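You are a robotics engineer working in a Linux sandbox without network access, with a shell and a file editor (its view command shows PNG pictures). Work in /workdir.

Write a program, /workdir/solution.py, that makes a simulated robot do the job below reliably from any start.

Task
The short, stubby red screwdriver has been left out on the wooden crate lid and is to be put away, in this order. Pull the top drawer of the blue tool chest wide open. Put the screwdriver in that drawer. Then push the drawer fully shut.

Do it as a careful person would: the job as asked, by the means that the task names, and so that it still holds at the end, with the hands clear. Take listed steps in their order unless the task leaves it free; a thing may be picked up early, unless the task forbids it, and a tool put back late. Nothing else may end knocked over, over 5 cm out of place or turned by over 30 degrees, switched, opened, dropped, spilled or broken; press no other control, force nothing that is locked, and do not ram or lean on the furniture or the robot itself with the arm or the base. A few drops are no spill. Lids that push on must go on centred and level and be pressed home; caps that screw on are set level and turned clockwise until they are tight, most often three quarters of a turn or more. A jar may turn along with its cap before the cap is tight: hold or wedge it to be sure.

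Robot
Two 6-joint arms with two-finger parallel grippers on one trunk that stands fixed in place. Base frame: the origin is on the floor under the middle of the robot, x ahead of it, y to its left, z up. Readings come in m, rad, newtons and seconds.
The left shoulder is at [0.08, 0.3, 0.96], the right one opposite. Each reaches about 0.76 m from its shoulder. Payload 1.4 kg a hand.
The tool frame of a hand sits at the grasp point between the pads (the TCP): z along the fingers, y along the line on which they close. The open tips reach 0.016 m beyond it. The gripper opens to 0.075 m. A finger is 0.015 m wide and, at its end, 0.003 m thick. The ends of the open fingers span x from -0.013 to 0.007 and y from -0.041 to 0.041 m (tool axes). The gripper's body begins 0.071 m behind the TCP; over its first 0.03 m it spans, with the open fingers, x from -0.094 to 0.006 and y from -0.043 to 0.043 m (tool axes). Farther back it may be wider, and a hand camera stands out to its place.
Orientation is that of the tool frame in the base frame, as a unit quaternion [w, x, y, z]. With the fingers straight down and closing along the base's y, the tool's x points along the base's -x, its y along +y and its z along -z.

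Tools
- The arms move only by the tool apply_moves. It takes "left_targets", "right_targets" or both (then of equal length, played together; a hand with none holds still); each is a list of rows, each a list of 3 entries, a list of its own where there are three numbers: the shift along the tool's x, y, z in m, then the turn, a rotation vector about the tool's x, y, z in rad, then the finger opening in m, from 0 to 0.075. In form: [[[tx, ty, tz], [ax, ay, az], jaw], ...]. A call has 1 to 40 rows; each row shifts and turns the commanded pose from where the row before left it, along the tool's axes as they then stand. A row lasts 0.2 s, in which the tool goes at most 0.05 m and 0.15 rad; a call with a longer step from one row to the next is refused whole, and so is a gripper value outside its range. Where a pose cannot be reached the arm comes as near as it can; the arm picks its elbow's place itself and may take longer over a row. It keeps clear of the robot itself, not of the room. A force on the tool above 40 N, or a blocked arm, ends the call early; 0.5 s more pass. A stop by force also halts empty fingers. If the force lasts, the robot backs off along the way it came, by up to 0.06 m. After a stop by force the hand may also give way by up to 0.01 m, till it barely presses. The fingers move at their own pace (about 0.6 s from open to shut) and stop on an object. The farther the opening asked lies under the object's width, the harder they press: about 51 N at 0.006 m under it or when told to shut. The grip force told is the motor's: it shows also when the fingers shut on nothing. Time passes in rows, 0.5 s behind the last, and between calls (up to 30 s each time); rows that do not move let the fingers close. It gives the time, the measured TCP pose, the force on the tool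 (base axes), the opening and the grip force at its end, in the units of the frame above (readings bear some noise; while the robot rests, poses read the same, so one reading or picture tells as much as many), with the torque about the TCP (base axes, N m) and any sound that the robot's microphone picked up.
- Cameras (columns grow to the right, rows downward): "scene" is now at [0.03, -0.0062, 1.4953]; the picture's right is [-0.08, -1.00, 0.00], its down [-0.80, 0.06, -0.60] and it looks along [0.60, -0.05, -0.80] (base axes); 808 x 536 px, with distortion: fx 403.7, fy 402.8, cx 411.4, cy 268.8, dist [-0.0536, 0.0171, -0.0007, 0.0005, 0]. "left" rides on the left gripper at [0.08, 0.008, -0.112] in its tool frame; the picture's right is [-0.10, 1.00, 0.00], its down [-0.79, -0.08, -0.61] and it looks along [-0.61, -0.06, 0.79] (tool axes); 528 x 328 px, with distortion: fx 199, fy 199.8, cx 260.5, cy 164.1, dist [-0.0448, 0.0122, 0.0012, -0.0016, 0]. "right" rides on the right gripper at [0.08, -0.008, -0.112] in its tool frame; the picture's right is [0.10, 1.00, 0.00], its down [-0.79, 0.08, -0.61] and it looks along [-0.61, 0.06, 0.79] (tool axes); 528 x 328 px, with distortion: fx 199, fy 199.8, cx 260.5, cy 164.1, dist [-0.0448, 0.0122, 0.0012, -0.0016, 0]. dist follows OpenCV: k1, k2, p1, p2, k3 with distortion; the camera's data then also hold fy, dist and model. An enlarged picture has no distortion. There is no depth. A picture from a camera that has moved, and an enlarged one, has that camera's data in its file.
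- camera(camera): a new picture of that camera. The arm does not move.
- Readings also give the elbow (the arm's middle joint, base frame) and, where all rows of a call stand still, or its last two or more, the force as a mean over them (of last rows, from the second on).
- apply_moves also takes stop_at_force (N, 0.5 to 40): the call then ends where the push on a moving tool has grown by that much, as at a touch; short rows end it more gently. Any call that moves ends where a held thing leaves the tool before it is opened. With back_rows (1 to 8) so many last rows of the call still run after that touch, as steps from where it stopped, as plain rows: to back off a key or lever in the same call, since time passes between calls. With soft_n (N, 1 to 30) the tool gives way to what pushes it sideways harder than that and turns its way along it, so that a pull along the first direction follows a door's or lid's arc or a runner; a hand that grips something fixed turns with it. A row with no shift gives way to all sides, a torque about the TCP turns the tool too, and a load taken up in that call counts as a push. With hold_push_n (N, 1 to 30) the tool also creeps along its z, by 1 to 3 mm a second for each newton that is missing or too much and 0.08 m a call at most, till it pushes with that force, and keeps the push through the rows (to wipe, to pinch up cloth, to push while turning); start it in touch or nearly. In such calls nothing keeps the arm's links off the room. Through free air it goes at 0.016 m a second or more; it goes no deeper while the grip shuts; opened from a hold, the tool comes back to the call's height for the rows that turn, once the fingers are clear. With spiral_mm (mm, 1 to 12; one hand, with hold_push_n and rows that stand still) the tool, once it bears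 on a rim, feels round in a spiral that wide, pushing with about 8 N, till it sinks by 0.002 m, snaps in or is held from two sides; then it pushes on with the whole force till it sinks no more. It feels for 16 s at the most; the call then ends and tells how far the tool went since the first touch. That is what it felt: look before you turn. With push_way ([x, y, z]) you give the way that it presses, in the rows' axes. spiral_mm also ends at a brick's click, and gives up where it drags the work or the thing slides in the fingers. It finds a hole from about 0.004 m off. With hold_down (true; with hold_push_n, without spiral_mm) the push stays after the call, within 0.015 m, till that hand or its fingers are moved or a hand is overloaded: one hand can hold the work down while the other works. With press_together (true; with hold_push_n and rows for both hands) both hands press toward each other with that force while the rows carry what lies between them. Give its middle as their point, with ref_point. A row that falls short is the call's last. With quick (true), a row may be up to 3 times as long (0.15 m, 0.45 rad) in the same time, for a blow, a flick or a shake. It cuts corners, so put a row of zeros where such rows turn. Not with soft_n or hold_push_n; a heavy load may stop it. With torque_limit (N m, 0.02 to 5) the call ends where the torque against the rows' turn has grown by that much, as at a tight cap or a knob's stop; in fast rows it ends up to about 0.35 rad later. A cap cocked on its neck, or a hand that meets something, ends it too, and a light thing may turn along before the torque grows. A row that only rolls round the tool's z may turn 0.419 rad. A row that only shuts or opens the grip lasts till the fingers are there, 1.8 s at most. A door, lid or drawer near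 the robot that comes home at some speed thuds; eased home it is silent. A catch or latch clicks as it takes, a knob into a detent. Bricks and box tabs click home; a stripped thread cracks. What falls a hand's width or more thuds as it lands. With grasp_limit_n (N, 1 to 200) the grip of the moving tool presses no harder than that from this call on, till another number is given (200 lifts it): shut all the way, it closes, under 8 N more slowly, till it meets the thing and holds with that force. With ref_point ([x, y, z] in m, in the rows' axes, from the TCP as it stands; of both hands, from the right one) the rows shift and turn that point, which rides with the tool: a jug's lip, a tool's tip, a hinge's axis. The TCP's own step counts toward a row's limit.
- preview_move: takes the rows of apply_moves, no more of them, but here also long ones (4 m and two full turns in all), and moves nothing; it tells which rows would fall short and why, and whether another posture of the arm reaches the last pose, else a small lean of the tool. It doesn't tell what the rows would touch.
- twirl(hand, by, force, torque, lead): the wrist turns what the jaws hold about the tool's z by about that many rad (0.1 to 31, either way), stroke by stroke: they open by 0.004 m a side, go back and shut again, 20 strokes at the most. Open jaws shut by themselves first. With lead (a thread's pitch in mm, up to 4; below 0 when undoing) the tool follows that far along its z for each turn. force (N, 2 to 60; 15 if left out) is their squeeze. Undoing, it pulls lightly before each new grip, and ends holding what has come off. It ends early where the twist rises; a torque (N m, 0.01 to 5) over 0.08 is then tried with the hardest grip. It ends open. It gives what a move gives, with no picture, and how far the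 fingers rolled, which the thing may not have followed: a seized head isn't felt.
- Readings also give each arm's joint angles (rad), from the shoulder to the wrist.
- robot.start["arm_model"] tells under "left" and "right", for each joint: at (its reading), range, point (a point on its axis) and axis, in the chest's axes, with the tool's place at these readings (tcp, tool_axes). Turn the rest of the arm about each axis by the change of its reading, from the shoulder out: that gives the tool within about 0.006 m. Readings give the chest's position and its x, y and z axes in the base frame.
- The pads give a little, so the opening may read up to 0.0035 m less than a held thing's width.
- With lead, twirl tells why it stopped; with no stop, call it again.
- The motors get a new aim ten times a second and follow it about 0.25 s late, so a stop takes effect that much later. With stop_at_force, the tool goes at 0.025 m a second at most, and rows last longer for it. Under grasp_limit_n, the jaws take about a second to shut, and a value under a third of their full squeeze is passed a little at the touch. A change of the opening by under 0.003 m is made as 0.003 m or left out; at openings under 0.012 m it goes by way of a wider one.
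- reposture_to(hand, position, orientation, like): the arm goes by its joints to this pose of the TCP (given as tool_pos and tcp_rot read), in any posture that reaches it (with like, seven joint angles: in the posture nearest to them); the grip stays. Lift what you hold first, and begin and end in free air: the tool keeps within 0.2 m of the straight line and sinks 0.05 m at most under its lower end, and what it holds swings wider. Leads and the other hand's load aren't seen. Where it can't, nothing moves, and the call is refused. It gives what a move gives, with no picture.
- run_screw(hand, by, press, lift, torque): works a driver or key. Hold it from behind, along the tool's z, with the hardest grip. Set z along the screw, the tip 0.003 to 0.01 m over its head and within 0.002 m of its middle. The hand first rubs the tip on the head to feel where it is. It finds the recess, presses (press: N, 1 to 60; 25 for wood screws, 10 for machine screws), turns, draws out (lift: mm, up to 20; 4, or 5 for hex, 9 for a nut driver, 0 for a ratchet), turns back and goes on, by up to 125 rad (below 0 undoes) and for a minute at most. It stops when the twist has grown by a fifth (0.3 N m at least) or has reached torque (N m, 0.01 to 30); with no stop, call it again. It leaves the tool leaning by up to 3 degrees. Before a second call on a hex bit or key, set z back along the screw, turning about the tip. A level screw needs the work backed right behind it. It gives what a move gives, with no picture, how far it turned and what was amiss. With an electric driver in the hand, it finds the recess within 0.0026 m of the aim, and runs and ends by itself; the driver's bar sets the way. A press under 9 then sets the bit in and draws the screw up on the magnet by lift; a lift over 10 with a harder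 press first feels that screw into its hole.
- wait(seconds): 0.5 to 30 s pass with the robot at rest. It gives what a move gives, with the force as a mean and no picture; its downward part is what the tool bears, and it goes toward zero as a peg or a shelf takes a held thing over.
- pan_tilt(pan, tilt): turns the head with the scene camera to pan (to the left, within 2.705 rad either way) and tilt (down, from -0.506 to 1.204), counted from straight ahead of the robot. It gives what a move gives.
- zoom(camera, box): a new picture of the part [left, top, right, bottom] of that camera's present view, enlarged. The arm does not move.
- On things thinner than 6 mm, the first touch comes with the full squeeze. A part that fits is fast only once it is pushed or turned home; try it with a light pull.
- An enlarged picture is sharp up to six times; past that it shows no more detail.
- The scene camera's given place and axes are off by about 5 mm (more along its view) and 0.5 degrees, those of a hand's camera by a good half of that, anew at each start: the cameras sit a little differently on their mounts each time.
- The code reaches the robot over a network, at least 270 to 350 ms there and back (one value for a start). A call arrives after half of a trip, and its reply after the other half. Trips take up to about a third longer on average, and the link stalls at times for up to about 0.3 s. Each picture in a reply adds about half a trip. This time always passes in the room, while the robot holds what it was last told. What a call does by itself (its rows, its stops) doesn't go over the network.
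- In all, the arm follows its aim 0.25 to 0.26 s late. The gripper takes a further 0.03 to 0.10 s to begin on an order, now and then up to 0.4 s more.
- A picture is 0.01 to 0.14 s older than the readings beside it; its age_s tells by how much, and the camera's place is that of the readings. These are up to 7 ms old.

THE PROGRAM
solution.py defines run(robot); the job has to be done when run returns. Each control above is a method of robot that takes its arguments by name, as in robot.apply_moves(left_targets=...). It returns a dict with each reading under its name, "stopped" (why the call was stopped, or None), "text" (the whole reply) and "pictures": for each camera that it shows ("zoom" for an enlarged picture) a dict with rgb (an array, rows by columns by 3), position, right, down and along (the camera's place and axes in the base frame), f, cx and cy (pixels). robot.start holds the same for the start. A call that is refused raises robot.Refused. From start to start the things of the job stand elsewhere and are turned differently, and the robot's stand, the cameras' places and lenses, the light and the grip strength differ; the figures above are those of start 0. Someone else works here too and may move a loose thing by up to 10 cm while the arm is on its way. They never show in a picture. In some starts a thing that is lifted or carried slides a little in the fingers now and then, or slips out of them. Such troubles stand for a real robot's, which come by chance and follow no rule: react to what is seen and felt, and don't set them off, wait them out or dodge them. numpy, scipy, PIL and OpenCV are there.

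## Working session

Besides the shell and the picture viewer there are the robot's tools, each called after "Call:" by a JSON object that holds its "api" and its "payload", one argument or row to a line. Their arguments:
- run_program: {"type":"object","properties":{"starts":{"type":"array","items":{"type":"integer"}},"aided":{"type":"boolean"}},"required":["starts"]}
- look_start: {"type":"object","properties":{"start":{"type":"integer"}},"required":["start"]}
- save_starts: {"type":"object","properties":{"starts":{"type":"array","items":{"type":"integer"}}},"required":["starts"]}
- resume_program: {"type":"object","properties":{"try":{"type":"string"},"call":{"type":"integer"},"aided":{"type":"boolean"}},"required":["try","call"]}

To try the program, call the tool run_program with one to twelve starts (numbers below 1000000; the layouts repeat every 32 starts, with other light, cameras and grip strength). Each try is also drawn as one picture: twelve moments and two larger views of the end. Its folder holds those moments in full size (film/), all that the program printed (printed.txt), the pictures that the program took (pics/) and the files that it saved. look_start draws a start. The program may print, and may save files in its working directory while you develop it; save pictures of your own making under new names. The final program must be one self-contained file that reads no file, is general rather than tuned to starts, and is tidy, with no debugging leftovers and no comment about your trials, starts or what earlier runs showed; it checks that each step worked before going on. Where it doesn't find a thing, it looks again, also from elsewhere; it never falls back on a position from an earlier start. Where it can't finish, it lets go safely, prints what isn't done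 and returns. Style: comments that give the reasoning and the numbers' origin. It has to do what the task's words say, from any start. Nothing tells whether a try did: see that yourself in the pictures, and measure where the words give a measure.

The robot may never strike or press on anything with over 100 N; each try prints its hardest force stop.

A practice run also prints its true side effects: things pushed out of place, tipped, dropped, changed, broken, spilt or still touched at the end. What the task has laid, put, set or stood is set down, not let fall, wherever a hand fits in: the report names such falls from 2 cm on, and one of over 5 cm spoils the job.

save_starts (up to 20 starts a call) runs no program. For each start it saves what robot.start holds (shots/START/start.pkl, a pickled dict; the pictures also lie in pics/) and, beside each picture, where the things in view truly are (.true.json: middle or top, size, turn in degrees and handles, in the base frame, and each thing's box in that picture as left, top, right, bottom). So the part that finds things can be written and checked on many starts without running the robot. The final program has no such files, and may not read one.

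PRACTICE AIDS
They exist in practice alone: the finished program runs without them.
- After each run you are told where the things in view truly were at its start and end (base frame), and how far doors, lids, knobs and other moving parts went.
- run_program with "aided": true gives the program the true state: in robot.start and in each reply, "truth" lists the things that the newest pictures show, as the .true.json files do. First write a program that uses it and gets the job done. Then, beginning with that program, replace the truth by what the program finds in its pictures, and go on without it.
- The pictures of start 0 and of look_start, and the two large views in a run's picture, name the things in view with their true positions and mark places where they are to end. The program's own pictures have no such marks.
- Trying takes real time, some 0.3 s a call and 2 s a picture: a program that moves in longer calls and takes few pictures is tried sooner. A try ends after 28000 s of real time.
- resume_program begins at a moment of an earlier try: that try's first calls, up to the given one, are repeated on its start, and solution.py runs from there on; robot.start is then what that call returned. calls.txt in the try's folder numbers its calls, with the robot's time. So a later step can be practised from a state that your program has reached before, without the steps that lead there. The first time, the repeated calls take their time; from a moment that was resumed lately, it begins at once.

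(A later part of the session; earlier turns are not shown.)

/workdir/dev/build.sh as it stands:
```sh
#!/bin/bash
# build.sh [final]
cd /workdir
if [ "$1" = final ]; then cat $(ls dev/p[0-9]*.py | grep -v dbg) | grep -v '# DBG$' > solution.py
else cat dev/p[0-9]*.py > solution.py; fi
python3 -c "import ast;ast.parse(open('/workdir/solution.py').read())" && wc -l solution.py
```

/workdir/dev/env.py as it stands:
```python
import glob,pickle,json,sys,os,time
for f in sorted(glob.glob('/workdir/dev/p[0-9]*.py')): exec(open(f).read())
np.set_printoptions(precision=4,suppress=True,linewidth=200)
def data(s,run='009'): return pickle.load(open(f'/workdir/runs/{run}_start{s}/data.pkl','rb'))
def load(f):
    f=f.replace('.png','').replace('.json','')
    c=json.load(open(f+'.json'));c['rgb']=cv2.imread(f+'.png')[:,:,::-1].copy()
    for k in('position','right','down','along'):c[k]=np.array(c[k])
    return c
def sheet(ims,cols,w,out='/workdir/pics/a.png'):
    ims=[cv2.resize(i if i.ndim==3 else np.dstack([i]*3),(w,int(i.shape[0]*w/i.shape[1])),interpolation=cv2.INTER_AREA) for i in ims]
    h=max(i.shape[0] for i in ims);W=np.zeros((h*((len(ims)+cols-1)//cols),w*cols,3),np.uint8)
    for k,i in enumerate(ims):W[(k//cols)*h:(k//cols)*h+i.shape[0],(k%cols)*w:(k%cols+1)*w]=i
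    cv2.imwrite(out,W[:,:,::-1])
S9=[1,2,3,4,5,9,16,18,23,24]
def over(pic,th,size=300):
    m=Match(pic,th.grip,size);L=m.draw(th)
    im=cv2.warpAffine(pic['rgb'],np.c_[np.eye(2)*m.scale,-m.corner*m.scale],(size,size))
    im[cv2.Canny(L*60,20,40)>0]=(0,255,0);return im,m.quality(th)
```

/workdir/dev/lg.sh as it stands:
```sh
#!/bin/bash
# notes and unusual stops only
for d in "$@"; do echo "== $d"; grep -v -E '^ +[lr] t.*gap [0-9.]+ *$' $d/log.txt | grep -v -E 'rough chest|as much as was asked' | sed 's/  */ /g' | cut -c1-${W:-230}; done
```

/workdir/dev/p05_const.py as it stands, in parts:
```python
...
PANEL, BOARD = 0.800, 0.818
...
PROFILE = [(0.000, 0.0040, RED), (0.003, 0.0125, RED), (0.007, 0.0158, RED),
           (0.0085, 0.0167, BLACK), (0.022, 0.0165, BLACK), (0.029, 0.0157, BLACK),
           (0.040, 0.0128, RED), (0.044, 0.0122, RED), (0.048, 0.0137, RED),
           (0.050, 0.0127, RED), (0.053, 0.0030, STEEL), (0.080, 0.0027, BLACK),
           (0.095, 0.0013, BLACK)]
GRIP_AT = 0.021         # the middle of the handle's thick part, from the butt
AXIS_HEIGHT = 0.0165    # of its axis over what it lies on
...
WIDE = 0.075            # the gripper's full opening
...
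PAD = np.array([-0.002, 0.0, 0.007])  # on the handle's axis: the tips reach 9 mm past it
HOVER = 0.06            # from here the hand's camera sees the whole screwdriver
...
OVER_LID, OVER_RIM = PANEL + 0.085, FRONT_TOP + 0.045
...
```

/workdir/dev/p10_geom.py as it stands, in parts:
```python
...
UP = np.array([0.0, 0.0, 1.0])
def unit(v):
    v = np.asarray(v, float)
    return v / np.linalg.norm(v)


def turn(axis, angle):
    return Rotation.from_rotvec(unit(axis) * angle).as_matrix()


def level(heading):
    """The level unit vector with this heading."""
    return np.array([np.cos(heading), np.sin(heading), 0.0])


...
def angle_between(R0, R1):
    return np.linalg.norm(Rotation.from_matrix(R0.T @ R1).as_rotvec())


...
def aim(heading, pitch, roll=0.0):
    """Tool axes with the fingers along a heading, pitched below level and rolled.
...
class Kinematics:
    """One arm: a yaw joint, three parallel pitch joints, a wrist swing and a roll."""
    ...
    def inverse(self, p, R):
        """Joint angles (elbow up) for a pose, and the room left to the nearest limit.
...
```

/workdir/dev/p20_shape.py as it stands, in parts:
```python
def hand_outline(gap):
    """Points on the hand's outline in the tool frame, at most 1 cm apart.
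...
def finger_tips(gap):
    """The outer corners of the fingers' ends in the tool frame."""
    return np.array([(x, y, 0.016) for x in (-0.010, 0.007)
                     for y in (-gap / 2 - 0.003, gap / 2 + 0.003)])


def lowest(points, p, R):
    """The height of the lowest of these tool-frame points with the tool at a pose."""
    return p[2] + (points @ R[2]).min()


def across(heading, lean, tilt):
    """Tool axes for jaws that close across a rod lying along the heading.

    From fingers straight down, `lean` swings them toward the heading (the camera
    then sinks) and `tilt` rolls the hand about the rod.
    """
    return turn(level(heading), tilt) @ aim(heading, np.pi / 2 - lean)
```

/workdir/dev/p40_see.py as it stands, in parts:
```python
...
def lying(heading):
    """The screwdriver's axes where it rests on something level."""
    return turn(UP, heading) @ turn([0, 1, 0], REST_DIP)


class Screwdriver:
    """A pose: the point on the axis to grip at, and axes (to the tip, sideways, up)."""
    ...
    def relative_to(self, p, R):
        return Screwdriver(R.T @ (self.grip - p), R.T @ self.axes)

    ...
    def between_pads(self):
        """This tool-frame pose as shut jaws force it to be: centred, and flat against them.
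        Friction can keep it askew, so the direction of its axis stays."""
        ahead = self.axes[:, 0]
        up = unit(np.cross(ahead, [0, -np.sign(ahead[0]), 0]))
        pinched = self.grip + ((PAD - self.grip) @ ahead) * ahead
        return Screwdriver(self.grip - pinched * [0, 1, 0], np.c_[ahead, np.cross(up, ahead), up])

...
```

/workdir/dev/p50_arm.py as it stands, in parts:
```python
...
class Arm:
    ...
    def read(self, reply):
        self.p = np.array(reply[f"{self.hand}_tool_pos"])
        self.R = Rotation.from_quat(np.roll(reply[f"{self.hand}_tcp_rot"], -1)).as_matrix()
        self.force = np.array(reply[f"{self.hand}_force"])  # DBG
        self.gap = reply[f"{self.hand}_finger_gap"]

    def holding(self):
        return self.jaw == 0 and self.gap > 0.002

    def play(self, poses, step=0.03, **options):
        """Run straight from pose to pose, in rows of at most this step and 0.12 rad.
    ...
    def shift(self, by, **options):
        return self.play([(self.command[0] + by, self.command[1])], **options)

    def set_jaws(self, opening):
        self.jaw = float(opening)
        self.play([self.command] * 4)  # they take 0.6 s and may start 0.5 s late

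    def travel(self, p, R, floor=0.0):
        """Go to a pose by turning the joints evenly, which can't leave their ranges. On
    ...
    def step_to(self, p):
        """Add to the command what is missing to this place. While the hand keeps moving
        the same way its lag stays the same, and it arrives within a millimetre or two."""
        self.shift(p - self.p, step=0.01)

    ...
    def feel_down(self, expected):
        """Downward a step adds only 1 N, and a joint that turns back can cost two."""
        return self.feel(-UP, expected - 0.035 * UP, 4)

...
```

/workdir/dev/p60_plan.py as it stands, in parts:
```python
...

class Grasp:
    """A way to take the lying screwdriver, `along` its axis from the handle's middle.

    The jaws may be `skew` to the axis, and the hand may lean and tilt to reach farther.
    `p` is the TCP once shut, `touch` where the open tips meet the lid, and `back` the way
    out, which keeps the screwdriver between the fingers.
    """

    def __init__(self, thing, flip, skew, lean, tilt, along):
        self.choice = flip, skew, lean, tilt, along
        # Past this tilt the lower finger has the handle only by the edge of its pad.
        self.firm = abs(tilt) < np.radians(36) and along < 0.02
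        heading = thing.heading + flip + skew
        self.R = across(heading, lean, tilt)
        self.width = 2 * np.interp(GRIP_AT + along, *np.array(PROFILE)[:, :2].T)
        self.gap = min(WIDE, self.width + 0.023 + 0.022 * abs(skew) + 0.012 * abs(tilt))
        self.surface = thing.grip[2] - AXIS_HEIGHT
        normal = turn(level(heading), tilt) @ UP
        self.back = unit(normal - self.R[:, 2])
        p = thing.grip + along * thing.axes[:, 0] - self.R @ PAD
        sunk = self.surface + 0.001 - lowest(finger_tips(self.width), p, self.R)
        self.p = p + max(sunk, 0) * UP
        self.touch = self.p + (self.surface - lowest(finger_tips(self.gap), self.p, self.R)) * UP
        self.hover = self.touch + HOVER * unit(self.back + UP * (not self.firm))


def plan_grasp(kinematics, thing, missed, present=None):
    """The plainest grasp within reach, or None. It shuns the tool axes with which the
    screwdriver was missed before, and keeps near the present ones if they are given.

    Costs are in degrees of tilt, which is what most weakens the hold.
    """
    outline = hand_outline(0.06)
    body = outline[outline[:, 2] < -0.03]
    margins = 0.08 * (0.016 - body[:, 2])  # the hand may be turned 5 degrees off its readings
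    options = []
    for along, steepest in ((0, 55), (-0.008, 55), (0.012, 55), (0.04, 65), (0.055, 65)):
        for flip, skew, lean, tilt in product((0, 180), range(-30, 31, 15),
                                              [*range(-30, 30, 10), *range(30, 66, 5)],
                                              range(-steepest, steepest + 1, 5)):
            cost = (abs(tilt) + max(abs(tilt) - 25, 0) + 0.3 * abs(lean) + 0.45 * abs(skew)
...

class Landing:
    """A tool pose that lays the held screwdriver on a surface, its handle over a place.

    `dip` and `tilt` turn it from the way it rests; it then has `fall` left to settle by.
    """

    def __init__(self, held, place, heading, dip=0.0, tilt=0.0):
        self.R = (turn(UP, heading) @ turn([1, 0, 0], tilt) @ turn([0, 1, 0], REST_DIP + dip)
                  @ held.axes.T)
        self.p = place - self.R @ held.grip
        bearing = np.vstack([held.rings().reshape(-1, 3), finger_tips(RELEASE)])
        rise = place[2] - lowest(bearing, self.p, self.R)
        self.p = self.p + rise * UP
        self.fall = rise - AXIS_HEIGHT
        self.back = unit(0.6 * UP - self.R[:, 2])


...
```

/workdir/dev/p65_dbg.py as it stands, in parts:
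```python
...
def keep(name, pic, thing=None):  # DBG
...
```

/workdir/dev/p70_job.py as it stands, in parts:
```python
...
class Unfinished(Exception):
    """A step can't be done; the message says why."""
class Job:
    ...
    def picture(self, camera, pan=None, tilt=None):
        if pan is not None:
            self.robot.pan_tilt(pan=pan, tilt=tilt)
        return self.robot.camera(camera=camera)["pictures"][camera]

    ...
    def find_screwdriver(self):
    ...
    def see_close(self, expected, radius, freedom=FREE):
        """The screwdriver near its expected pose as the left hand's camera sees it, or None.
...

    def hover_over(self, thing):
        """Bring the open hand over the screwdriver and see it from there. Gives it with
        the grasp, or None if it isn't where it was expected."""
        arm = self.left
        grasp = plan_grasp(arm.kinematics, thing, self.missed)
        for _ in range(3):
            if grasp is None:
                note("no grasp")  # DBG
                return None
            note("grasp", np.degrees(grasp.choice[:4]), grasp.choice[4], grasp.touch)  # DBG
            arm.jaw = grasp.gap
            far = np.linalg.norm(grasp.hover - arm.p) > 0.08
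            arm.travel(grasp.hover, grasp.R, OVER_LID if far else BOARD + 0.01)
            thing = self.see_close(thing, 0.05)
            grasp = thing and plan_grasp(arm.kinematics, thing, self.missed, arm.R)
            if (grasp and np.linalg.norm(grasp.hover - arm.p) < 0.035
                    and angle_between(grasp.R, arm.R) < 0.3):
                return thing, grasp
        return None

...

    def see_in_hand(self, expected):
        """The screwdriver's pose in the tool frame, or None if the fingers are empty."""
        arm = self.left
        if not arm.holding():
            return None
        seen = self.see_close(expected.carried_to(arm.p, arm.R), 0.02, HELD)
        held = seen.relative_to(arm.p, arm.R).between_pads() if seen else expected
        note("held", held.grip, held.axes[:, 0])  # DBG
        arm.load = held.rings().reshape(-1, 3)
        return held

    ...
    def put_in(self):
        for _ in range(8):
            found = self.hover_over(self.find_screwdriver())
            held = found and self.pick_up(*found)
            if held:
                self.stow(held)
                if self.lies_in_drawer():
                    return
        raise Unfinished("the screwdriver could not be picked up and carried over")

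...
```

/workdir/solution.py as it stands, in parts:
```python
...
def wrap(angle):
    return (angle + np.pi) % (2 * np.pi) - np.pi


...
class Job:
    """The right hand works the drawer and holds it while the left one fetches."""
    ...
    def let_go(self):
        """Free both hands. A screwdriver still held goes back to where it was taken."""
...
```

```bash
cd /workdir; cp -r dev dev_bak_0830; python3 - <<'EOF'
import re
p=open('dev/p60_plan.py').read()
a=p.index('class Grasp:');b=p.index('class Landing:')
new='''class Grasp:
    """A way to take the lying screwdriver, `along` its axis from the handle's middle.

    The jaws may be `skew` to the axis, and the hand may lean and tilt to reach farther.
    `p` is the TCP once shut, `touch` where the open tips meet the lid, and `back` the way
    out, which keeps the screwdriver between the fingers.
    """

    def __init__(self, thing, flip, skew, lean, tilt, along):
        self.choice = flip, skew, lean, tilt, along
        heading = thing.heading + flip + skew
        self.R = across(heading, lean, tilt)
        self.width = 2 * np.interp(GRIP_AT + along, *np.array(PROFILE)[:, :2].T)
        self.gap = min(WIDE, 0.056 + 0.022 * abs(skew) + 0.012 * abs(tilt))
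        self.surface = thing.grip[2] - AXIS_HEIGHT
        normal = turn(level(heading), tilt) @ UP
        self.back = unit(normal - self.R[:, 2])
        p = thing.grip + along * thing.axes[:, 0] - self.R @ PAD
        sunk = self.surface + 0.001 - lowest(finger_tips(self.width), p, self.R)
        self.p = p + max(sunk, 0) * normal / normal[2]
        self.touch = self.p + (self.surface - lowest(finger_tips(self.gap), self.p, self.R)) * UP
        self.hover = self.touch + HOVER * self.back


def plan_grasp(kinematics, thing, missed, present=None):
    """The plainest grasp within reach, or None. It shuns the tool axes with which the
    screwdriver was missed before, and keeps near the present ones if they are given.

    Costs are in degrees of tilt, which is what most weakens the hold. Tilt and skew both
    move the handle toward the end of one pad, where shutting would squeeze it out.
    """
    outline = hand_outline(0.06)
    body = outline[outline[:, 2] < -0.03]
    options = []
    for along, flip, skew, lean, tilt in product(  # by the handle, or else by the shaft
            (0, 0.05, 0.06), (0, 180), range(-30, 31, 15), range(-30, 51, 5), range(-30, 31, 5)):
        if abs(tilt) + abs(skew) * 2 / 3 <= 30:
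            cost = abs(tilt) + 0.3 * abs(lean) + 0.45 * abs(skew) + 700 * along + flip / 30
            options.append((cost, np.radians([flip, skew, lean, tilt]), along))
    best, found = np.inf, None
    for cost, angles, along in sorted(options, key=lambda option: option[0]):
        if cost >= best:
            break
        grasp = Grasp(thing, *angles, along)
        room = kinematics.inverse(grasp.touch, grasp.R)[1]
        if room < 0.01:
            continue
        room = min(room, kinematics.inverse(grasp.hover, grasp.R)[1] + 0.03)
        clear = lowest(body, grasp.touch, grasp.R) - max(grasp.surface, BOARD - 0.01) - 0.01
        cost += 400 * max(0, 0.08 - room) + 1500 * max(0, 0.02 - clear)
        cost += 25 * sum(angle_between(R, grasp.R) < 0.35 for R in missed)
        if present is not None:
            cost += 15 * angle_between(present, grasp.R)
        if room > 0.01 and clear > 0 and cost < best:
            best, found = cost, grasp
    return found


class Stroke:
    """A way to draw the screwdriver nearer: the back of a finger, laid on the handle with
    its tip `beyond` the top, rolls or drags it along.

    On its side the hand has no camera hanging below it, so it can be held flat and reaches
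    5 cm farther than in any grasp. The jaws' gap keeps its body above the battens.
    """

    gap = 0.018

    def __init__(self, thing, shoulder, pitch, beyond):
        self.back = unit((shoulder - thing.grip) * [1, 1, 0])
        self.R = aim(np.arctan2(-self.back[1], -self.back[0]), pitch, np.pi / 2)
        tip = finger_tips(self.gap)[::2].mean(0)
        self.touch = thing.grip + AXIS_HEIGHT * UP - beyond * self.back - self.R @ tip
        self.hover = self.touch + 0.05 * UP + 0.04 * self.back


def plan_stroke(kinematics, thing):
    """The best stroke within reach, or None. The finger's back tapers by 20 degrees, so it
    takes a steeper hand than that to bear on the handle's far side. The tip stays within
    the handle's 16 mm, and so off whatever stands behind it."""
    for pitch, beyond in ((40, 12), (35, 12), (30, 12), (25, 12), (25, 6), (20, 6), (20, 0), (15, 0)):
        stroke = Stroke(thing, kinematics.base, np.radians(pitch), beyond / 1000)
        if kinematics.inverse(stroke.touch, stroke.R)[1] > 0.04:
            note("stroke", pitch, beyond)  # DBG
            return stroke
    return None


'''
open('dev/p60_plan.py','w').write(p[:a]+new+p[b:])

p=open('dev/p70_job.py').read()
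a=p.index('    def hover_over(');b=p.index('    def see_in_hand(')
new='''    def hover_over(self, thing, plan):
        """Bring the hand to the start of a grasp or stroke. Gives the screwdriver as seen
        from there, or None if it isn't where it was expected."""
        arm = self.left
        arm.jaw = plan.gap
        far = np.linalg.norm(plan.hover - arm.p) > 0.08
        arm.travel(plan.hover, plan.R, OVER_LID if far else BOARD + 0.01)
        return self.see_close(thing, 0.05)

    def draw_nearer(self, thing):
        """One stroke, which brings the screwdriver some 25 mm toward the shoulder."""
        arm = self.left
        # The head's view may be 2 cm off, so it is the hand's that tells what is in reach.
        inward = unit((arm.kinematics.base - thing.grip) * [1, 1, 0])
        stroke = (plan_stroke(arm.kinematics, thing)
                  or plan_stroke(arm.kinematics, Screwdriver(thing.grip + 0.025 * inward, thing.axes)))
        if stroke:
            thing = self.hover_over(thing, stroke)
            if thing is None:
                return
            stroke = plan_stroke(arm.kinematics, thing)
        if stroke is None:
            raise Unfinished("the screwdriver lies out of reach")
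        arm.play([(stroke.touch + 0.03 * UP + 0.015 * stroke.back, stroke.R)], step=0.01)
        arm.step_to(stroke.touch + 0.02 * UP + 0.005 * stroke.back)
        arm.step_to(stroke.touch + 0.01 * UP)
        touched = arm.feel_down(stroke.touch)
        note("stroke touch", touched, np.round((arm.p - stroke.touch) * 1000, 1))  # DBG
        keep("s0", self.picture("left"))  # DBG
        if touched:
            arm.shift(STROKE * stroke.back, step=0.004)
        keep("s1", self.picture("left"))  # DBG
        arm.shift(0.07 * UP, step=0.01)

    def close_on(self, thing, grasp):
        """Lower the open fingers round the screwdriver till they touch the lid, and shut
        them. Gives its pose in the tool frame if they have it."""
        arm, self.grasp = self.left, grasp
        note("grasp", np.degrees(grasp.choice[:4]), grasp.choice[4], grasp.touch)  # DBG
        arm.jaw = grasp.gap
        above = grasp.touch + 0.010 * grasp.back
        arm.play([(grasp.hover, grasp.R), (above + 0.025 * grasp.back, grasp.R)], step=0.01)
        for back in (0.012, 0):
            arm.step_to(above + back * grasp.back)
        touched = arm.feel_down(grasp.touch)
        note("touch", touched, np.round((arm.p - grasp.touch) * 1000, 1))  # DBG
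        self.sag = np.clip(grasp.surface + arm.p[2] - grasp.touch[2] - PANEL, 0, 0.02)
        seen = self.see_close(thing, 0.02)
        if not (touched and seen):
            return None
        missing = (Grasp(seen, *grasp.choice).touch - arm.p) * [1, 1, 0]
        if np.linalg.norm(missing) > 0.006:
            arm.shift(missing, step=0.004)  # the tips slide the rest of the way on the lid
            note("slid", np.round(missing * 1000, 1), np.round((Grasp(seen, *grasp.choice).touch - arm.p) * 1000, 1))  # DBG
            keep("slid", self.picture("left"))  # DBG
        rise = grasp.p[2] - grasp.touch[2]
        if rise > 0.002:  # tilted fingers rather follow the lid down as they shut
            arm.rise(rise)
        arm.set_jaws(0)
        note("shut on", arm.gap, grasp.width)  # DBG
        keep("shut", self.picture("left"))  # DBG
        # Caught 30 degrees askew between the pads' edges, it is up to 14 mm wider.
        if arm.holding() and -0.008 < arm.gap - grasp.width < 0.016:
            return seen.relative_to(arm.p, arm.R).between_pads()
        return None

    def pick_up(self, thing, grasp):
        """Lift the screwdriver and give its pose in the hand, or None if it isn't there."""
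        arm = self.left
        held = self.close_on(thing, grasp)
        if held:
            arm.play([(grasp.touch + 0.05 * grasp.back, grasp.R)], step=0.01)
            return self.see_in_hand(held)
        self.missed.append(grasp.R)
        arm.set_jaws(grasp.gap)
        arm.play([(grasp.hover, grasp.R)], step=0.01)
        return None

    def reach_for(self, thing):
        """One attempt at the screwdriver: gives its pose in the hand, or None. The grasp is
        planned anew from the hand's own view, till the hand already stands before it."""
        arm = self.left
        grasp = plan_grasp(arm.kinematics, thing, self.missed)
        for _ in range(3):
            if grasp is None:
                self.draw_nearer(thing)
                return None
            note("grasp", np.degrees(grasp.choice[:4]), grasp.choice[4], grasp.touch)  # DBG
            thing = self.hover_over(thing, grasp)
            if thing is None:
                return None
            grasp = plan_grasp(arm.kinematics, thing, self.missed, arm.R)
            if (grasp and np.linalg.norm(grasp.hover - arm.p) < 0.035
                    and angle_between(grasp.R, arm.R) < 0.3):
                return self.pick_up(thing, grasp)
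        return None

'''
p=p[:a]+new+p[b:]
p=p.replace('''        for _ in range(8):
            found = self.hover_over(self.find_screwdriver())
            held = found and self.pick_up(*found)
''','''        for _ in range(16):
            held = self.reach_for(self.find_screwdriver())
''')
open('dev/p70_job.py','w').write(p)
p=open('dev/p05_const.py').read()
p=re.sub(r'EASY_REACH = .*\n','STROKE = 0.055          # of a finger on the handle, which rolls half as far\n',p)
open('dev/p05_const.py','w').write(p)
EOF
cat > dev/t32.py <<'EOF'
exec(open('/workdir/dev/env.py').read())
note=lambda *a: globals().__setitem__('last',a)
st=pickle.load(open('/workdir/shots/0/start.pkl','rb'))
K=Kinematics(st,'left')
base=np.array([*K.base[:2],.8165]);out=level(.2)
for r in (.56,.60,.62,.64,.66,.68,.70,.72,.74,.755,.77,.785):
    row=[];t=time.time()
    for phi in (0,30,60,90,105,120,135,150,180):
        th=Screwdriver(base+r*out,lying(.2+np.radians(phi)))
        g=plan_grasp(K,th,[])
        if g is None:
            s=plan_stroke(K,th)
            row.append((str(last[1:]) if s else 'None').ljust(20)+'|')
        else: row.append(('%3.0f %3.0f %3.0f %3.0f %3.0f'%(*np.degrees(g.choice[:4]),1000*g.choice[4])).ljust(20)+'|')
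    print('%.3f'%r,''.join(row),'%.0fs'%(time.time()-t))
s=Stroke(th,K.base,.5,0);print(s.R, finger_tips(.018)[::2])
EOF
python3 dev/t32.py
```

```text
0.560   0   0  20   0   0 |  0   0  25   0   0 |  0   0  35   0   0 |  0   0   0 -15   0 |  0   0   0 -10   0 |  0   0 -10  -5   0 |180   0  25   0   0 |180   0  25   0   0 |180   0  20   0   0 | 0s
0.600   0   0  30   0   0 |  0   0  35   0   0 |  0 -15  40   0   0 |  0   0   0 -20   0 |  0   0   0 -20   0 |180  15  40   0   0 |180   0  40   0   0 |180   0  35   0   0 |180   0  30   0   0 | 1s
0.620   0   0  35   0   0 |  0   0  40   0   0 |  0 -15  40  -5   0 |  0   0   5 -25   0 |  0   0   5 -25   0 |180  15  40   5   0 |180   0  40   5   0 |180   0  40   0   0 |180   0  35   0   0 | 1s
0.640   0   0  40   0   0 |  0   0  40  -5   0 |  0 -30  40  -5   0 |  0   0   5 -30   0 |  0   0   5 -30   0 |180  30  40   5   0 |180  15  40   5   0 |180   0  40   5   0 |180   0  40   0   0 | 1s
0.660   0   0  45   0   0 |  0   0  45  -5   0 |  0 -30  45  -5   0 |(40, 12)            |180   0  25  30   0 |180  30  45   5   0 |180  15  45   5   0 |180   0  45   5   0 |180   0  45   0   0 | 3s
0.680   0   0  50  -5   0 |  0   0  45 -15   0 |  0   0  35 -30   0 |(40, 12)            |(40, 12)            |180   0  35  30   0 |180   0  45  20   0 |180   0  45  15   0 |180   0  40   0  50 | 5s
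0.700   0 -15  50  20   0 |  0   0  50 -20   0 |  0   0  50 -30   0 |(40, 12)            |(40, 12)            |180   0  50  30   0 |180   0  50  25   0 |180   0  50  20   0 |180   0  40   0  50 | 7s
0.720 (35, 12)            |  0   0  50 -30   0 |(35, 12)            |(35, 12)            |(35, 12)            |180   0  50  30  60 |180  15  45  20  50 |180   0  45  15  50 |180   0  45   0  50 | 7s
0.740 (25, 12)            |(25, 12)            |(25, 12)            |(25, 12)            |(25, 12)            |(25, 12)            |180   0  50  25  60 |180   0  50  20  50 |180   0  50  -5  60 | 9s
0.755 (20, 6)             |(20, 6)             |(20, 6)             |(20, 6)             |(20, 6)             |(20, 6)             |180   0  50  30  60 |180   0  50  25  60 |180 -15  50  15  60 | 9s
0.770 (15, 0)             |(15, 0)             |(15, 0)             |(15, 0)             |(15, 0)             |(15, 0)             |(15, 0)             |180   0  50  30  60 |(15, 0)             | 9s
0.785 None                |None                |None                |None                |None                |None                |None                |None                |None                | 8s
[[-0.1987  0.4699  0.8601]
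 [ 0.9801  0.0952  0.1743]
 [-0.      0.8776 -0.4794]] [[-0.01  -0.012  0.016]
 [ 0.007 -0.012  0.016]]
```

```bash
cd /workdir; python3 - <<'EOF'
p=open('dev/p60_plan.py').read()
p=p.replace('''        if abs(tilt) + abs(skew) * 2 / 3 <= 30:
''','''        if abs(tilt) + abs(skew) / 2 + max(lean - 20, 0) / 3 <= (40 if along else 30):
''')
p=p.replace('''Costs are in degrees of tilt, which is what most weakens the hold. Tilt and skew both
    move the handle toward the end of one pad, where shutting would squeeze it out.''','''Costs are in degrees of tilt, which is what most weakens the hold. Skew and a far lean
    also move the handle toward the end of a pad, where shutting would squeeze it out.''')
p=p.replace('stroke.R)[1] > 0.04','stroke.R)[1] > 0.03')
open('dev/p60_plan.py','w').write(p)
EOF
python3 dev/t32.py | head -12; dev/build.sh
```

```text
0.560   0   0  20   0   0 |  0   0  25   0   0 |  0   0  35   0   0 |  0   0   0 -15   0 |  0   0   0 -10   0 |  0   0 -10  -5   0 |180   0  25   0   0 |180   0  25   0   0 |180   0  20   0   0 | 0s
0.600   0   0  30   0   0 |  0   0  35   0   0 |  0 -15  40   0   0 |  0   0   0 -20   0 |  0   0   0 -20   0 |180  15  40   0   0 |180   0  40   0   0 |180   0  35   0   0 |180   0  30   0   0 | 1s
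0.620   0   0  35   0   0 |  0   0  40   0   0 |  0 -15  40  -5   0 |  0   0   5 -25   0 |  0   0   5 -25   0 |180  15  40   5   0 |180   0  40   5   0 |180   0  40   0   0 |180   0  35   0   0 | 1s
0.640   0   0  40   0   0 |  0   0  40  -5   0 |  0 -30  40  -5   0 |  0   0   5 -30   0 |  0   0   5 -30   0 |180  30  40   5   0 |180  15  40   5   0 |180   0  40   5   0 |180   0  40   0   0 | 2s
0.660   0   0  45   0   0 |  0   0  45  -5   0 |  0 -30  45  -5   0 |  0 -15  25 -30  50 |  0   0 -10 -30   0 |180  30  45   5   0 |180  15  45   5   0 |180   0  45   5   0 |180   0  45   0   0 | 3s
0.680   0   0  50  -5   0 |  0   0  45 -15   0 |180   0 -15  30   0 |(40, 12)            |  0  15 -10 -30  60 |  0   0 -15 -30   0 |180   0  45  20   0 |180   0  45  15   0 |180   0  40   0  50 | 7s
0.700 (40, 12)            |  0   0  50 -20   0 |(40, 12)            |(40, 12)            |(40, 12)            |180  30  45  15  50 |180  15  45  10  50 |180   0  50  20   0 |180   0  40   0  50 | 9s
0.720 (35, 12)            |(35, 12)            |(35, 12)            |(35, 12)            |(35, 12)            |180  30  50  15  60 |180  15  45  20  50 |180   0  45  15  50 |180   0  45   0  50 | 11s
0.740 (25, 12)            |(25, 12)            |(25, 12)            |(25, 12)            |(25, 12)            |(25, 12)            |180   0  50  25  60 |180   0  50  20  50 |180   0  50  -5  60 | 10s
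0.755 (20, 6)             |(20, 6)             |(20, 6)             |(20, 6)             |(20, 6)             |(20, 6)             |180   0  50  30  60 |180   0  50  25  60 |180 -15  50  15  60 | 10s
0.770 (15, 0)             |(15, 0)             |(15, 0)             |(15, 0)             |(15, 0)             |(15, 0)             |(15, 0)             |180   0  50  30  60 |(15, 0)             | 9s
0.785 None                |None                |None                |None                |None                |None                |None                |None                |None                | 9s
1151 solution.py
```

Call:
{"api": "run_program", "payload": {
  "starts": [21,26]
}}

```text
start 21: the program ran to its end; ended at 176 s after 101 calls; force stops 1, the hardest at 40 N; side effects: none; picture: runs/016_start21/film.png
truly, at the start (base frame, m): top tool chest drawer middle [0.961, -0.21, 0.872], slid to 0.0 (shut 0.0, open 0.375); stubby screwdriver middle [0.688, 0.38, 0.816], turned -38.0 degrees
truly, at the end (base frame, m): top tool chest drawer middle [0.961, -0.21, 0.872], slid to 0.0001 (shut 0.0, open 0.375); stubby screwdriver middle [0.959, -0.117, 0.869], turned -95.0 degrees
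truly, parts that move: top tool chest drawer slides from 0 (shut) to 375 (open) mm: 0 at the start, 0 to 375 on the way, 0.1 at the end; second tool chest drawer slides from 0 (shut) to 375 (open) mm: 0 at the start, 0 to 0 on the way, 0 at the end; third tool chest drawer slides from 0 (shut) to 375 (open) mm: 0 at the start, 0 to 0 on the way, 0 at the end; fourth tool chest drawer slides from 0 (shut) to 375 (open) mm: 0 at the start, 0 to 0 on the way, 0 at the end; bronze bush slides from 0 (shut) to 12 (open) mm: 0 at the start, 0 to 0 on the way, 0 at the end; press button slides from 0 (shut) to 6 (open) mm: -0 at the start, -0 to -0 on the way, -0 at the end; press ram slides from 0 (shut) to 60 (open) mm: -0 at the start, -0 to -0 on the way, -0 at the end
The screwdriver is in the top drawer, and the drawer is shut.

start 26: the program ran to its end; ended at 159 s after 92 calls; force stops 0; side effects: none; picture: runs/016_start26/film.png
truly, at the start (base frame, m): top tool chest drawer middle [0.911, -0.26, 0.872], slid to 0.0 (shut 0.0, open 0.375); bronze bush middle [0.8, 0.4, 0.832], slid to 0.0 (shut 0.0, open 0.012); rod gland middle [0.8, 0.4, 0.815], turned -90.0 degrees; nut driver middle [0.835, -0.262, 0.975], turned -91.0 degrees
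truly, at the end (base frame, m): top tool chest drawer middle [0.911, -0.26, 0.872], slid to 0.0002 (shut 0.0, open 0.375); stubby screwdriver middle [0.902, -0.12, 0.869], turned 104.0 degrees; adjustable spanner middle [0.643, 0.71, 0.808], turned -65.0 degrees; nut driver middle [0.835, -0.262, 0.975], turned -91.0 degrees
truly, parts that move: top tool chest drawer slides from 0 (shut) to 375 (open) mm: 0 at the start, 0 to 375 on the way, 0.2 at the end; bronze bush slides from 0 (shut) to 12 (open) mm: 0 at the start, 0 to 0 on the way, 0 at the end; second tool chest drawer slides from 0 (shut) to 375 (open) mm: 0 at the start, 0 to 0 on the way, 0 at the end; third tool chest drawer slides from 0 (shut) to 375 (open) mm: 0 at the start, 0 to 0 on the way, 0 at the end; fourth tool chest drawer slides from 0 (shut) to 375 (open) mm: 0 at the start, 0 to 0 on the way, 0 at the end; press button slides from 0 (shut) to 6 (open) mm: -0 at the start, -0 to -0 on the way, -0 at the end; press ram slides from 0 (shut) to 60 (open) mm: -0 at the start, -0 to -0 on the way, -0 at the end; pressure knob turns from 0 (shut) to 270 (open) degrees: 0 at the start, 0 to 0 on the way, 0 at the end
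The screwdriver is in the top drawer, and the drawer is shut.
```

```bash
cd /workdir; W=200 dev/lg.sh runs/016_start21 runs/016_start26
```

```text
== runs/016_start21
chest [ 0.7941 -0.2033 0.9123] -0.0032
pinch [ 0.794 -0.2233 0.916 ] [ 0.9638 0.1668 -0.2079]
pinched [ 0.8085 -0.2223 0.9134] 0.0273
drawer 0.3753 0.0274
found scene [0.6584 0.397 0.8165] -37.7392 r 0.6061
grasp [ 0. 0. 40. 0.] 0 [0.6536 0.4007 0.8168]
hand sees [0.7312 0.3981 0.8154] [72.9 1.1 -1.1] [-29. -13.] 0.8198
found scene [0.7168 0.4006 0.8165] -39.7337 r 0.6644
grasp [ 0. 15. 45. 10.] 0 [0.7108 0.4027 0.8221]
hand sees [0.7255 0.4002 0.8157] [ 8.6 -0.4 -0.8] [-39. -8.] 0.7535
grasp [ 0. 0. 45. 20.] 0 [0.719 0.4024 0.8258]
hand sees [0.7293 0.4034 0.8145] [ 3.9 3.2 -1.2] [-30. -13.] 0.8755
grasp [ 0. 0. 45. 20.] 0 [0.7226 0.4045 0.8246]
touch True [-1.8 0.4 2. ]
hand sees [0.7288 0.4062 0.8135] [-0.5 2.8 -1.1] [-28. -10.] 0.9271
shut on 0.0377 0.0330
hand sees [0.7047 0.401 0.841 ] [0.9 1.1 0.6] [-27. -10.] 0.8823
held [0.0028 0. 0.0123] [-0.5767 0.0087 0.8169]
stow 0.0263 [ 0.5784 -0.0867 0.8865] [ 0.3758 -0.5614 -0.7373] fall 0.0075 room 0.1429 0.1902
hand sees [ 0.545 -0.0347 0.9916] [1.3 0.1 0.1] [-79. -20.] 0.8574
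held [0.0032 0. 0.0126] [-0.5612 0.0183 0.8275]
floor True [ 6.1 -4.7 -0.4]
red near drawer [ 0.5838 -0.0794 0.8685]
 r t160 p [ 0.8081 -0.2218 0.9132] lag [ 3.2 -1. 2.8] F [-3.7 -1.8 0.2] gap 0.0273 stopped in row 1 (right hand): the force on the tool passed its limit at 40 N (the readings are from after the stop);
drawer 0.0003 0.0272
shut check 0.0003 [ 0.045 0.0177 -0.0476]
== runs/016_start26
chest [ 0.745 -0.2584 0.9177] 0.0012
pinch [ 0.7449 -0.1584 0.916 ] [ 0.9903 0.0012 -0.1392]
pinched [ 0.7615 -0.1562 0.9163] 0.0258
drawer 0.3777 0.0260
found scene [0.7131 0.4581 0.8165] 174.2108 r 0.6720
grasp [180. 0. 45. 10.] 0 [0.7067 0.4581 0.8216]
hand sees [0.7171 0.4606 0.8206] [4. 2.5 4.1] [174. -7.] 0.7596
grasp [180. 0. 45. 15.] 0 [0.7107 0.4599 0.8282]
touch True [-1. -1.5 0. ]
hand sees [0.7135 0.461 0.8216] [-3.6 0.4 1. ] [174. -8.] 0.7459
shut on 0.0338 0.0330
hand sees [0.6897 0.4535 0.8505] [0.6 3.3 0.5] [176. -5.] 0.7536
held [ 0.0027 -0.0002 0.0074] [ 0.7748 -0.0652 -0.6288]
stow 0.0280 [ 0.5272 -0.1465 0.8761] [ 0.3832 -0.6015 -0.7009] fall 0.0006 room 0.2001 0.3491
hand sees [ 0.4923 -0.0845 0.9906] [ 4.4 1.5 -1.6] [108. -7.] 0.7957
held [ 0.0046 -0.0002 0.0093] [ 0.8158 -0.0522 -0.576 ]
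floor True [ 0. -1.2 6.6]
red near drawer [ 0.5394 -0.1327 0.8685]
drawer 0.0010 0.0253
shut check 0.0010 [-0.0262 -0.0064 -0.2183]
```

```bash
cd /workdir; grep -E '^ +r t' runs/016_start21/log.txt | sed 's/  */ /g' | cut -c1-200; grep -h "limit at" runs/01[0-36]*/log.txt | sed 's/  */ /g' | cut -c1-170
```

```text
 r t8 p [ 0.3997 -0.3012 0.9492] lag [0.4 1.3 0.8] F [ 1.3 -1.4 0.8] gap 0.0750 
 r t14 p [ 0.3998 -0.3013 0.9492] lag [0.3 1.4 0.8] F [3.2 0.5 1.6] gap 0.0601 
 r t20 p [ 0.7205 -0.2251 0.9175] lag [ 1.5 2.1 -1.5] F [-3.3 -1.3 1.9] gap 0.0601 
 r t22 p [ 0.7609 -0.2216 0.9239] lag [ 1.1 -1.6 -7.9] F [-10.2 -1.2 2.2] gap 0.0601 
 r t23 p [ 0.7776 -0.2232 0.9146] lag [ 0.6 -1.6 -6.5] F [-11.3 -1.6 2.5] gap 0.0601 
 r t24 p [ 0.7805 -0.2227 0.9147] lag [ 0.7 -2.1 -6.6] F [-7.5 -0.9 1.2] gap 0.0601 
 r t25 p [ 0.7826 -0.2228 0.9156] lag [ 1.6 -2. -7.5] F [-9.6 -0.2 0.8] gap 0.0601 
 r t26 p [ 0.7862 -0.2226 0.9143] lag [ 1. -2.2 -6.2] F [-9.1 -1.7 2. ] gap 0.0601 
 r t27 p [ 0.7898 -0.223 0.9149] lag [ 0.4 -1.8 -6.8] F [-9. -1.4 1.3] gap 0.0601 
 r t28 p [ 0.7925 -0.2232 0.9147] lag [ 0.7 -1.6 -6.6] F [-8.5 -1.1 1.9] gap 0.0601 
 r t29 p [ 0.7959 -0.2232 0.9156] lag [ 0.3 -1.6 -7.5] F [-8.9 -0.8 0.8] gap 0.0601 
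 r t30 p [ 0.7988 -0.2234 0.9145] lag [ 0.4 -1.4 -6.4] F [-10.5 -0.4 2.2] gap 0.0601 
 r t32 p [ 0.8022 -0.2229 0.9157] lag [-0. -1.9 -7.6] F [-8.9 -0.7 1.2] gap 0.0601 
 r t32 p [ 0.8045 -0.2229 0.915 ] lag [ 0.7 -1.9 -6.9] F [-11.4 -1.4 2.4] gap 0.0601 
 r t34 p [ 0.8066 -0.223 0.9153] lag [ 1.6 -1.8 -7.2] F [-9.1 -0.4 1.6] gap 0.0601 
 r t34 p [ 0.8109 -0.2233 0.9151] lag [ 0.3 -1.6 -7. ] F [-11.2 -1.5 1.8] gap 0.0601 
 r t36 p [ 0.8111 -0.2227 0.9156] lag [ 3.1 -2.2 -7.5] F [ 4.6 1. -0.9] gap 0.0601 stopped in row 1 (right hand): the force on the tool changed by as much as was asked; the commanded pose now lies on 
 r t37 p [ 0.811 -0.2228 0.916 ] lag [ 3.1 0.1 -0.4] F [12.1 3.1 -1.7] gap 0.0601 stopped in row 1 (right hand): the force on the tool changed by as much as was asked; the commanded pose now lies on t
 r t38 p [ 0.8065 -0.223 0.9026] lag [ 0.5 0.2 13.4] F [15.6 2.7 -2.6] gap 0.0601 
 r t40 p [ 0.8085 -0.2223 0.9134] lag [-1.5 -0.5 2.6] F [ 6.3 1.9 -0.4] gap 0.0273 
 r t45 p [ 0.4872 -0.2229 0.9108] lag [-5.2 1.1 5.2] F [ 7.1 -2.2 -3.3] gap 0.0273 
 r t46 p [ 0.4487 -0.2232 0.9105] lag [-5.4 1.6 5.5] F [ 5. -3.2 -2.9] gap 0.0274 
 r t48 p [ 0.4457 -0.2234 0.9105] lag [-5.4 1.8 5.5] F [ 5.2 -2.9 -3.3] gap 0.0274 
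 r t49 p [ 0.442 -0.2234 0.9105] lag [-4.7 1.8 5.5] F [ 4.6 -3.1 -2.6] gap 0.0274 
 r t50 p [ 0.4391 -0.2232 0.9106] lag [-4.8 1.6 5.4] F [ 5.7 -4.7 -4.2] gap 0.0274 
 r t51 p [ 0.4355 -0.2231 0.9107] lag [-4.2 1.5 5.3] F [ 6. -4. -3.5] gap 0.0274 
 r t52 p [ 0.4335 -0.2231 0.9103] lag [-5.2 1.5 5.7] F [ 4.5 -4.6 -2.4] gap 0.0274 
 r t53 p [ 0.4332 -0.2231 0.9105] lag [-7.9 1.5 5.5] F [11.3 -2.1 -5.8] gap 0.0274 
 r t54 p [ 0.4334 -0.2231 0.9103] lag [-4.1 1.5 5.7] F [ 6.7 -3.7 -3.2] gap 0.0274 
 r t153 p [ 0.7516 -0.2227 0.9122] lag [2.8 0.1 3.8] F [-15.8 -1.9 0.5] gap 0.0274 
 r t154 p [ 0.7942 -0.2223 0.9128] lag [ 2.1 -0.5 3.2] F [-15.7 -1.9 1. ] gap 0.0274 
 r t156 p [ 0.7984 -0.2222 0.9129] lag [ 0.9 -0.6 3.1] F [-14.7 -2.3 0.2] gap 0.0274 
 r t157 p [ 0.8014 -0.2224 0.9132] lag [ 0.9 -0.4 2.8] F [-10.3 -0.7 0.8] gap 0.0274 
 r t158 p [ 0.8043 -0.2222 0.9133] lag [ 1. -0.6 2.7] F [-12. -0.7 -0.2] gap 0.0273 
 r t159 p [ 0.8072 -0.2225 0.913 ] lag [ 1.1 -0.3 3. ] F [-16.9 -2.7 -0.5] gap 0.0273 
 r t160 p [ 0.8081 -0.2218 0.9132] lag [ 3.2 -1. 2.8] F [-3.7 -1.8 0.2] gap 0.0273 stopped in row 1 (right hand): the force on the tool passed its limit at 40 N (the readings are from after the stop);
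 r t161 p [ 0.8082 -0.2218 0.9137] lag [ 2.9 -0. -0.5] F [3.7 0.9 0.3] gap 0.0272 stopped in row 1 (right hand): the force on the tool changed by as much as was asked; the commanded pose now lies on t
 r t164 p [ 0.8078 -0.2209 0.9134] lag [ 0.4 -0.9 0.3] F [ 0. 0.2 -0.6] gap 0.0602 
 r t166 p [ 0.7396 -0.2217 0.8997] lag [-1.4 0.1 14. ] F [ 7. 0.5 -2.9] gap 0.0602 
 r t173 p [ 0.4017 -0.2936 0.9399] lag [-1.6 -6.3 10.1] F [ 2.8 0.2 -0.5] gap 0.0602 
 r t200 p [ 0.8185 -0.3943 0.9075] lag [ 3.2 0.5 -0.5] F [-11.2 0.7 0.8] gap 0.0269 stopped in row 1 (right hand): the force on the tool passed its limit at 40 N (the rea
 r t201 p [ 0.819 -0.3939 0.907 ] lag [ 2.5 -0.4 0.5] F [-21.2 2.2 0.2] gap 0.0266 stopped in row 1 (right hand): the force on the tool passed its limit at 40 N (the read
 r t269 p [ 0.7953 -0.5461 0.9168] lag [-8.4 2.7 1. ] F [-7. 2.3 -0.9] gap 0.0248 stopped in row 1 (right hand): the force on the tool passed its limit at 40 N (the readi
 r t271 p [ 0.7974 -0.5431 0.9162] lag [ 2.5 -0.6 -0.3] F [-10.9 3.2 0.7] gap 0.0248 stopped in row 1 (right hand): the force on the tool passed its limit at 47 N (the re
 l t94 p [0.5653 0.0698 0.9718] lag [-55.1 -98.8 60.8] F [10.2 -5.9 1.9] gap 0.0340 stopped in row 25 (left hand): the force on the tool passed its limit at 40 N (the rea
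 l t119 p [ 0.5153 -0.0217 1.0092] lag [-5.1 -7.3 23.4] F [ 4.2 -3.1 1.1] gap 0.0445 stopped in row 19 (left hand): the force on the tool passed its limit at 40 N (the re
 l t258 p [ 0.5968 -0.0689 0.8759] lag [6.5 0.2 9.6] F [-3.3 2.3 0.3] gap 0.0392 stopped in row 1 (left hand): the force on the tool passed its limit at 40 N (the reading
 r t31 p [ 0.8032 -0.3623 0.9165] lag [ 2. 2.4 -8.4] F [ 0.6 -0.3 0.6] gap 0.0601 stopped in row 1 (right hand): the force on the tool passed its limit at 40 N (the readi
 r t160 p [ 0.8081 -0.2218 0.9132] lag [ 3.2 -1. 2.8] F [-3.7 -1.8 0.2] gap 0.0273 stopped in row 1 (right hand): the force on the tool passed its limit at 40 N (the read
```

```bash
cd /workdir; cat > dev/x_far.py <<'EOF'


def shove(job, thing, target):
    """Test only: push the screwdriver toward a place with the flat hand's tip."""
    arm = job.left
    way = unit((target - thing.grip) * [1, 1, 0])
    s = Stroke(thing, thing.grip - way, np.radians(28), 0)
    s.hover = s.hover + 0.02 * UP
    seen = job.hover_over(thing, s)
    if seen is None:
        return
    push = np.linalg.norm((target - thing.grip)[:2])
    along = seen.axes[:, 0] @ way
    s = Stroke(seen, seen.grip - way, np.radians(28), -0.035 - 0.06 * max(-along - 0.8, 0) / 0.2)
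    s.touch = s.touch + 0.004 * seen.axes[:, 0]
    arm.play([(s.touch + 0.03 * UP, s.R)], step=0.01)
    arm.step_to(s.touch - 0.01 * UP)
    arm.step_to(s.touch - 0.02 * UP)
    arm.shift((push + 0.018) * way, step=0.004)
    arm.shift(-0.03 * way + 0.01 * UP, step=0.01)
    arm.shift(0.07 * UP, step=0.01)


def run(robot):
    job = Job(robot)
    arm = job.left
    base = np.array([*arm.kinematics.base[:2], PANEL + AXIS_HEIGHT])

    def where(thing):
        d = thing.grip - base
        az = np.arctan2(d[1], d[0])
        return np.linalg.norm(d[:2]), az, "(%.3f %.0f)" % (np.linalg.norm(d[:2]), np.degrees(wrap(thing.heading - az)))

    rng = np.random.default_rng(int(abs(robot.start["left_tool_pos"][0]) * 1e4))
    for trial in range(2):
        az_t = rng.uniform(0.02, 0.25)
        for _ in range(3):
            thing = job.find_screwdriver()
            r, az, text = where(thing)
            if r > 0.715:
                break
            shove(job, thing, base + 0.74 * level(az + np.clip(az_t - az, -0.08, 0.08)))
        line, held = "", None
        note("=== recover")
        job.missed = []
        for k in range(12):
            thing = job.find_screwdriver()
            line += where(thing)[2]
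            before = len(job.missed)
            try:
                held = job.reach_for(thing)
            except Unfinished as e:
                line += str(e)
                break
            line += "x" * (len(job.missed) - before)
            if held:
                line += " held %s" % np.r_[np.degrees(job.grasp.choice[:4]), 1000 * job.grasp.choice[4]].round()
                break
        print(line)
        if not held:
            return
        job.let_go()
EOF
dev/build.sh; cat dev/x_far.py >> solution.py
```

```text
1151 solution.py
```

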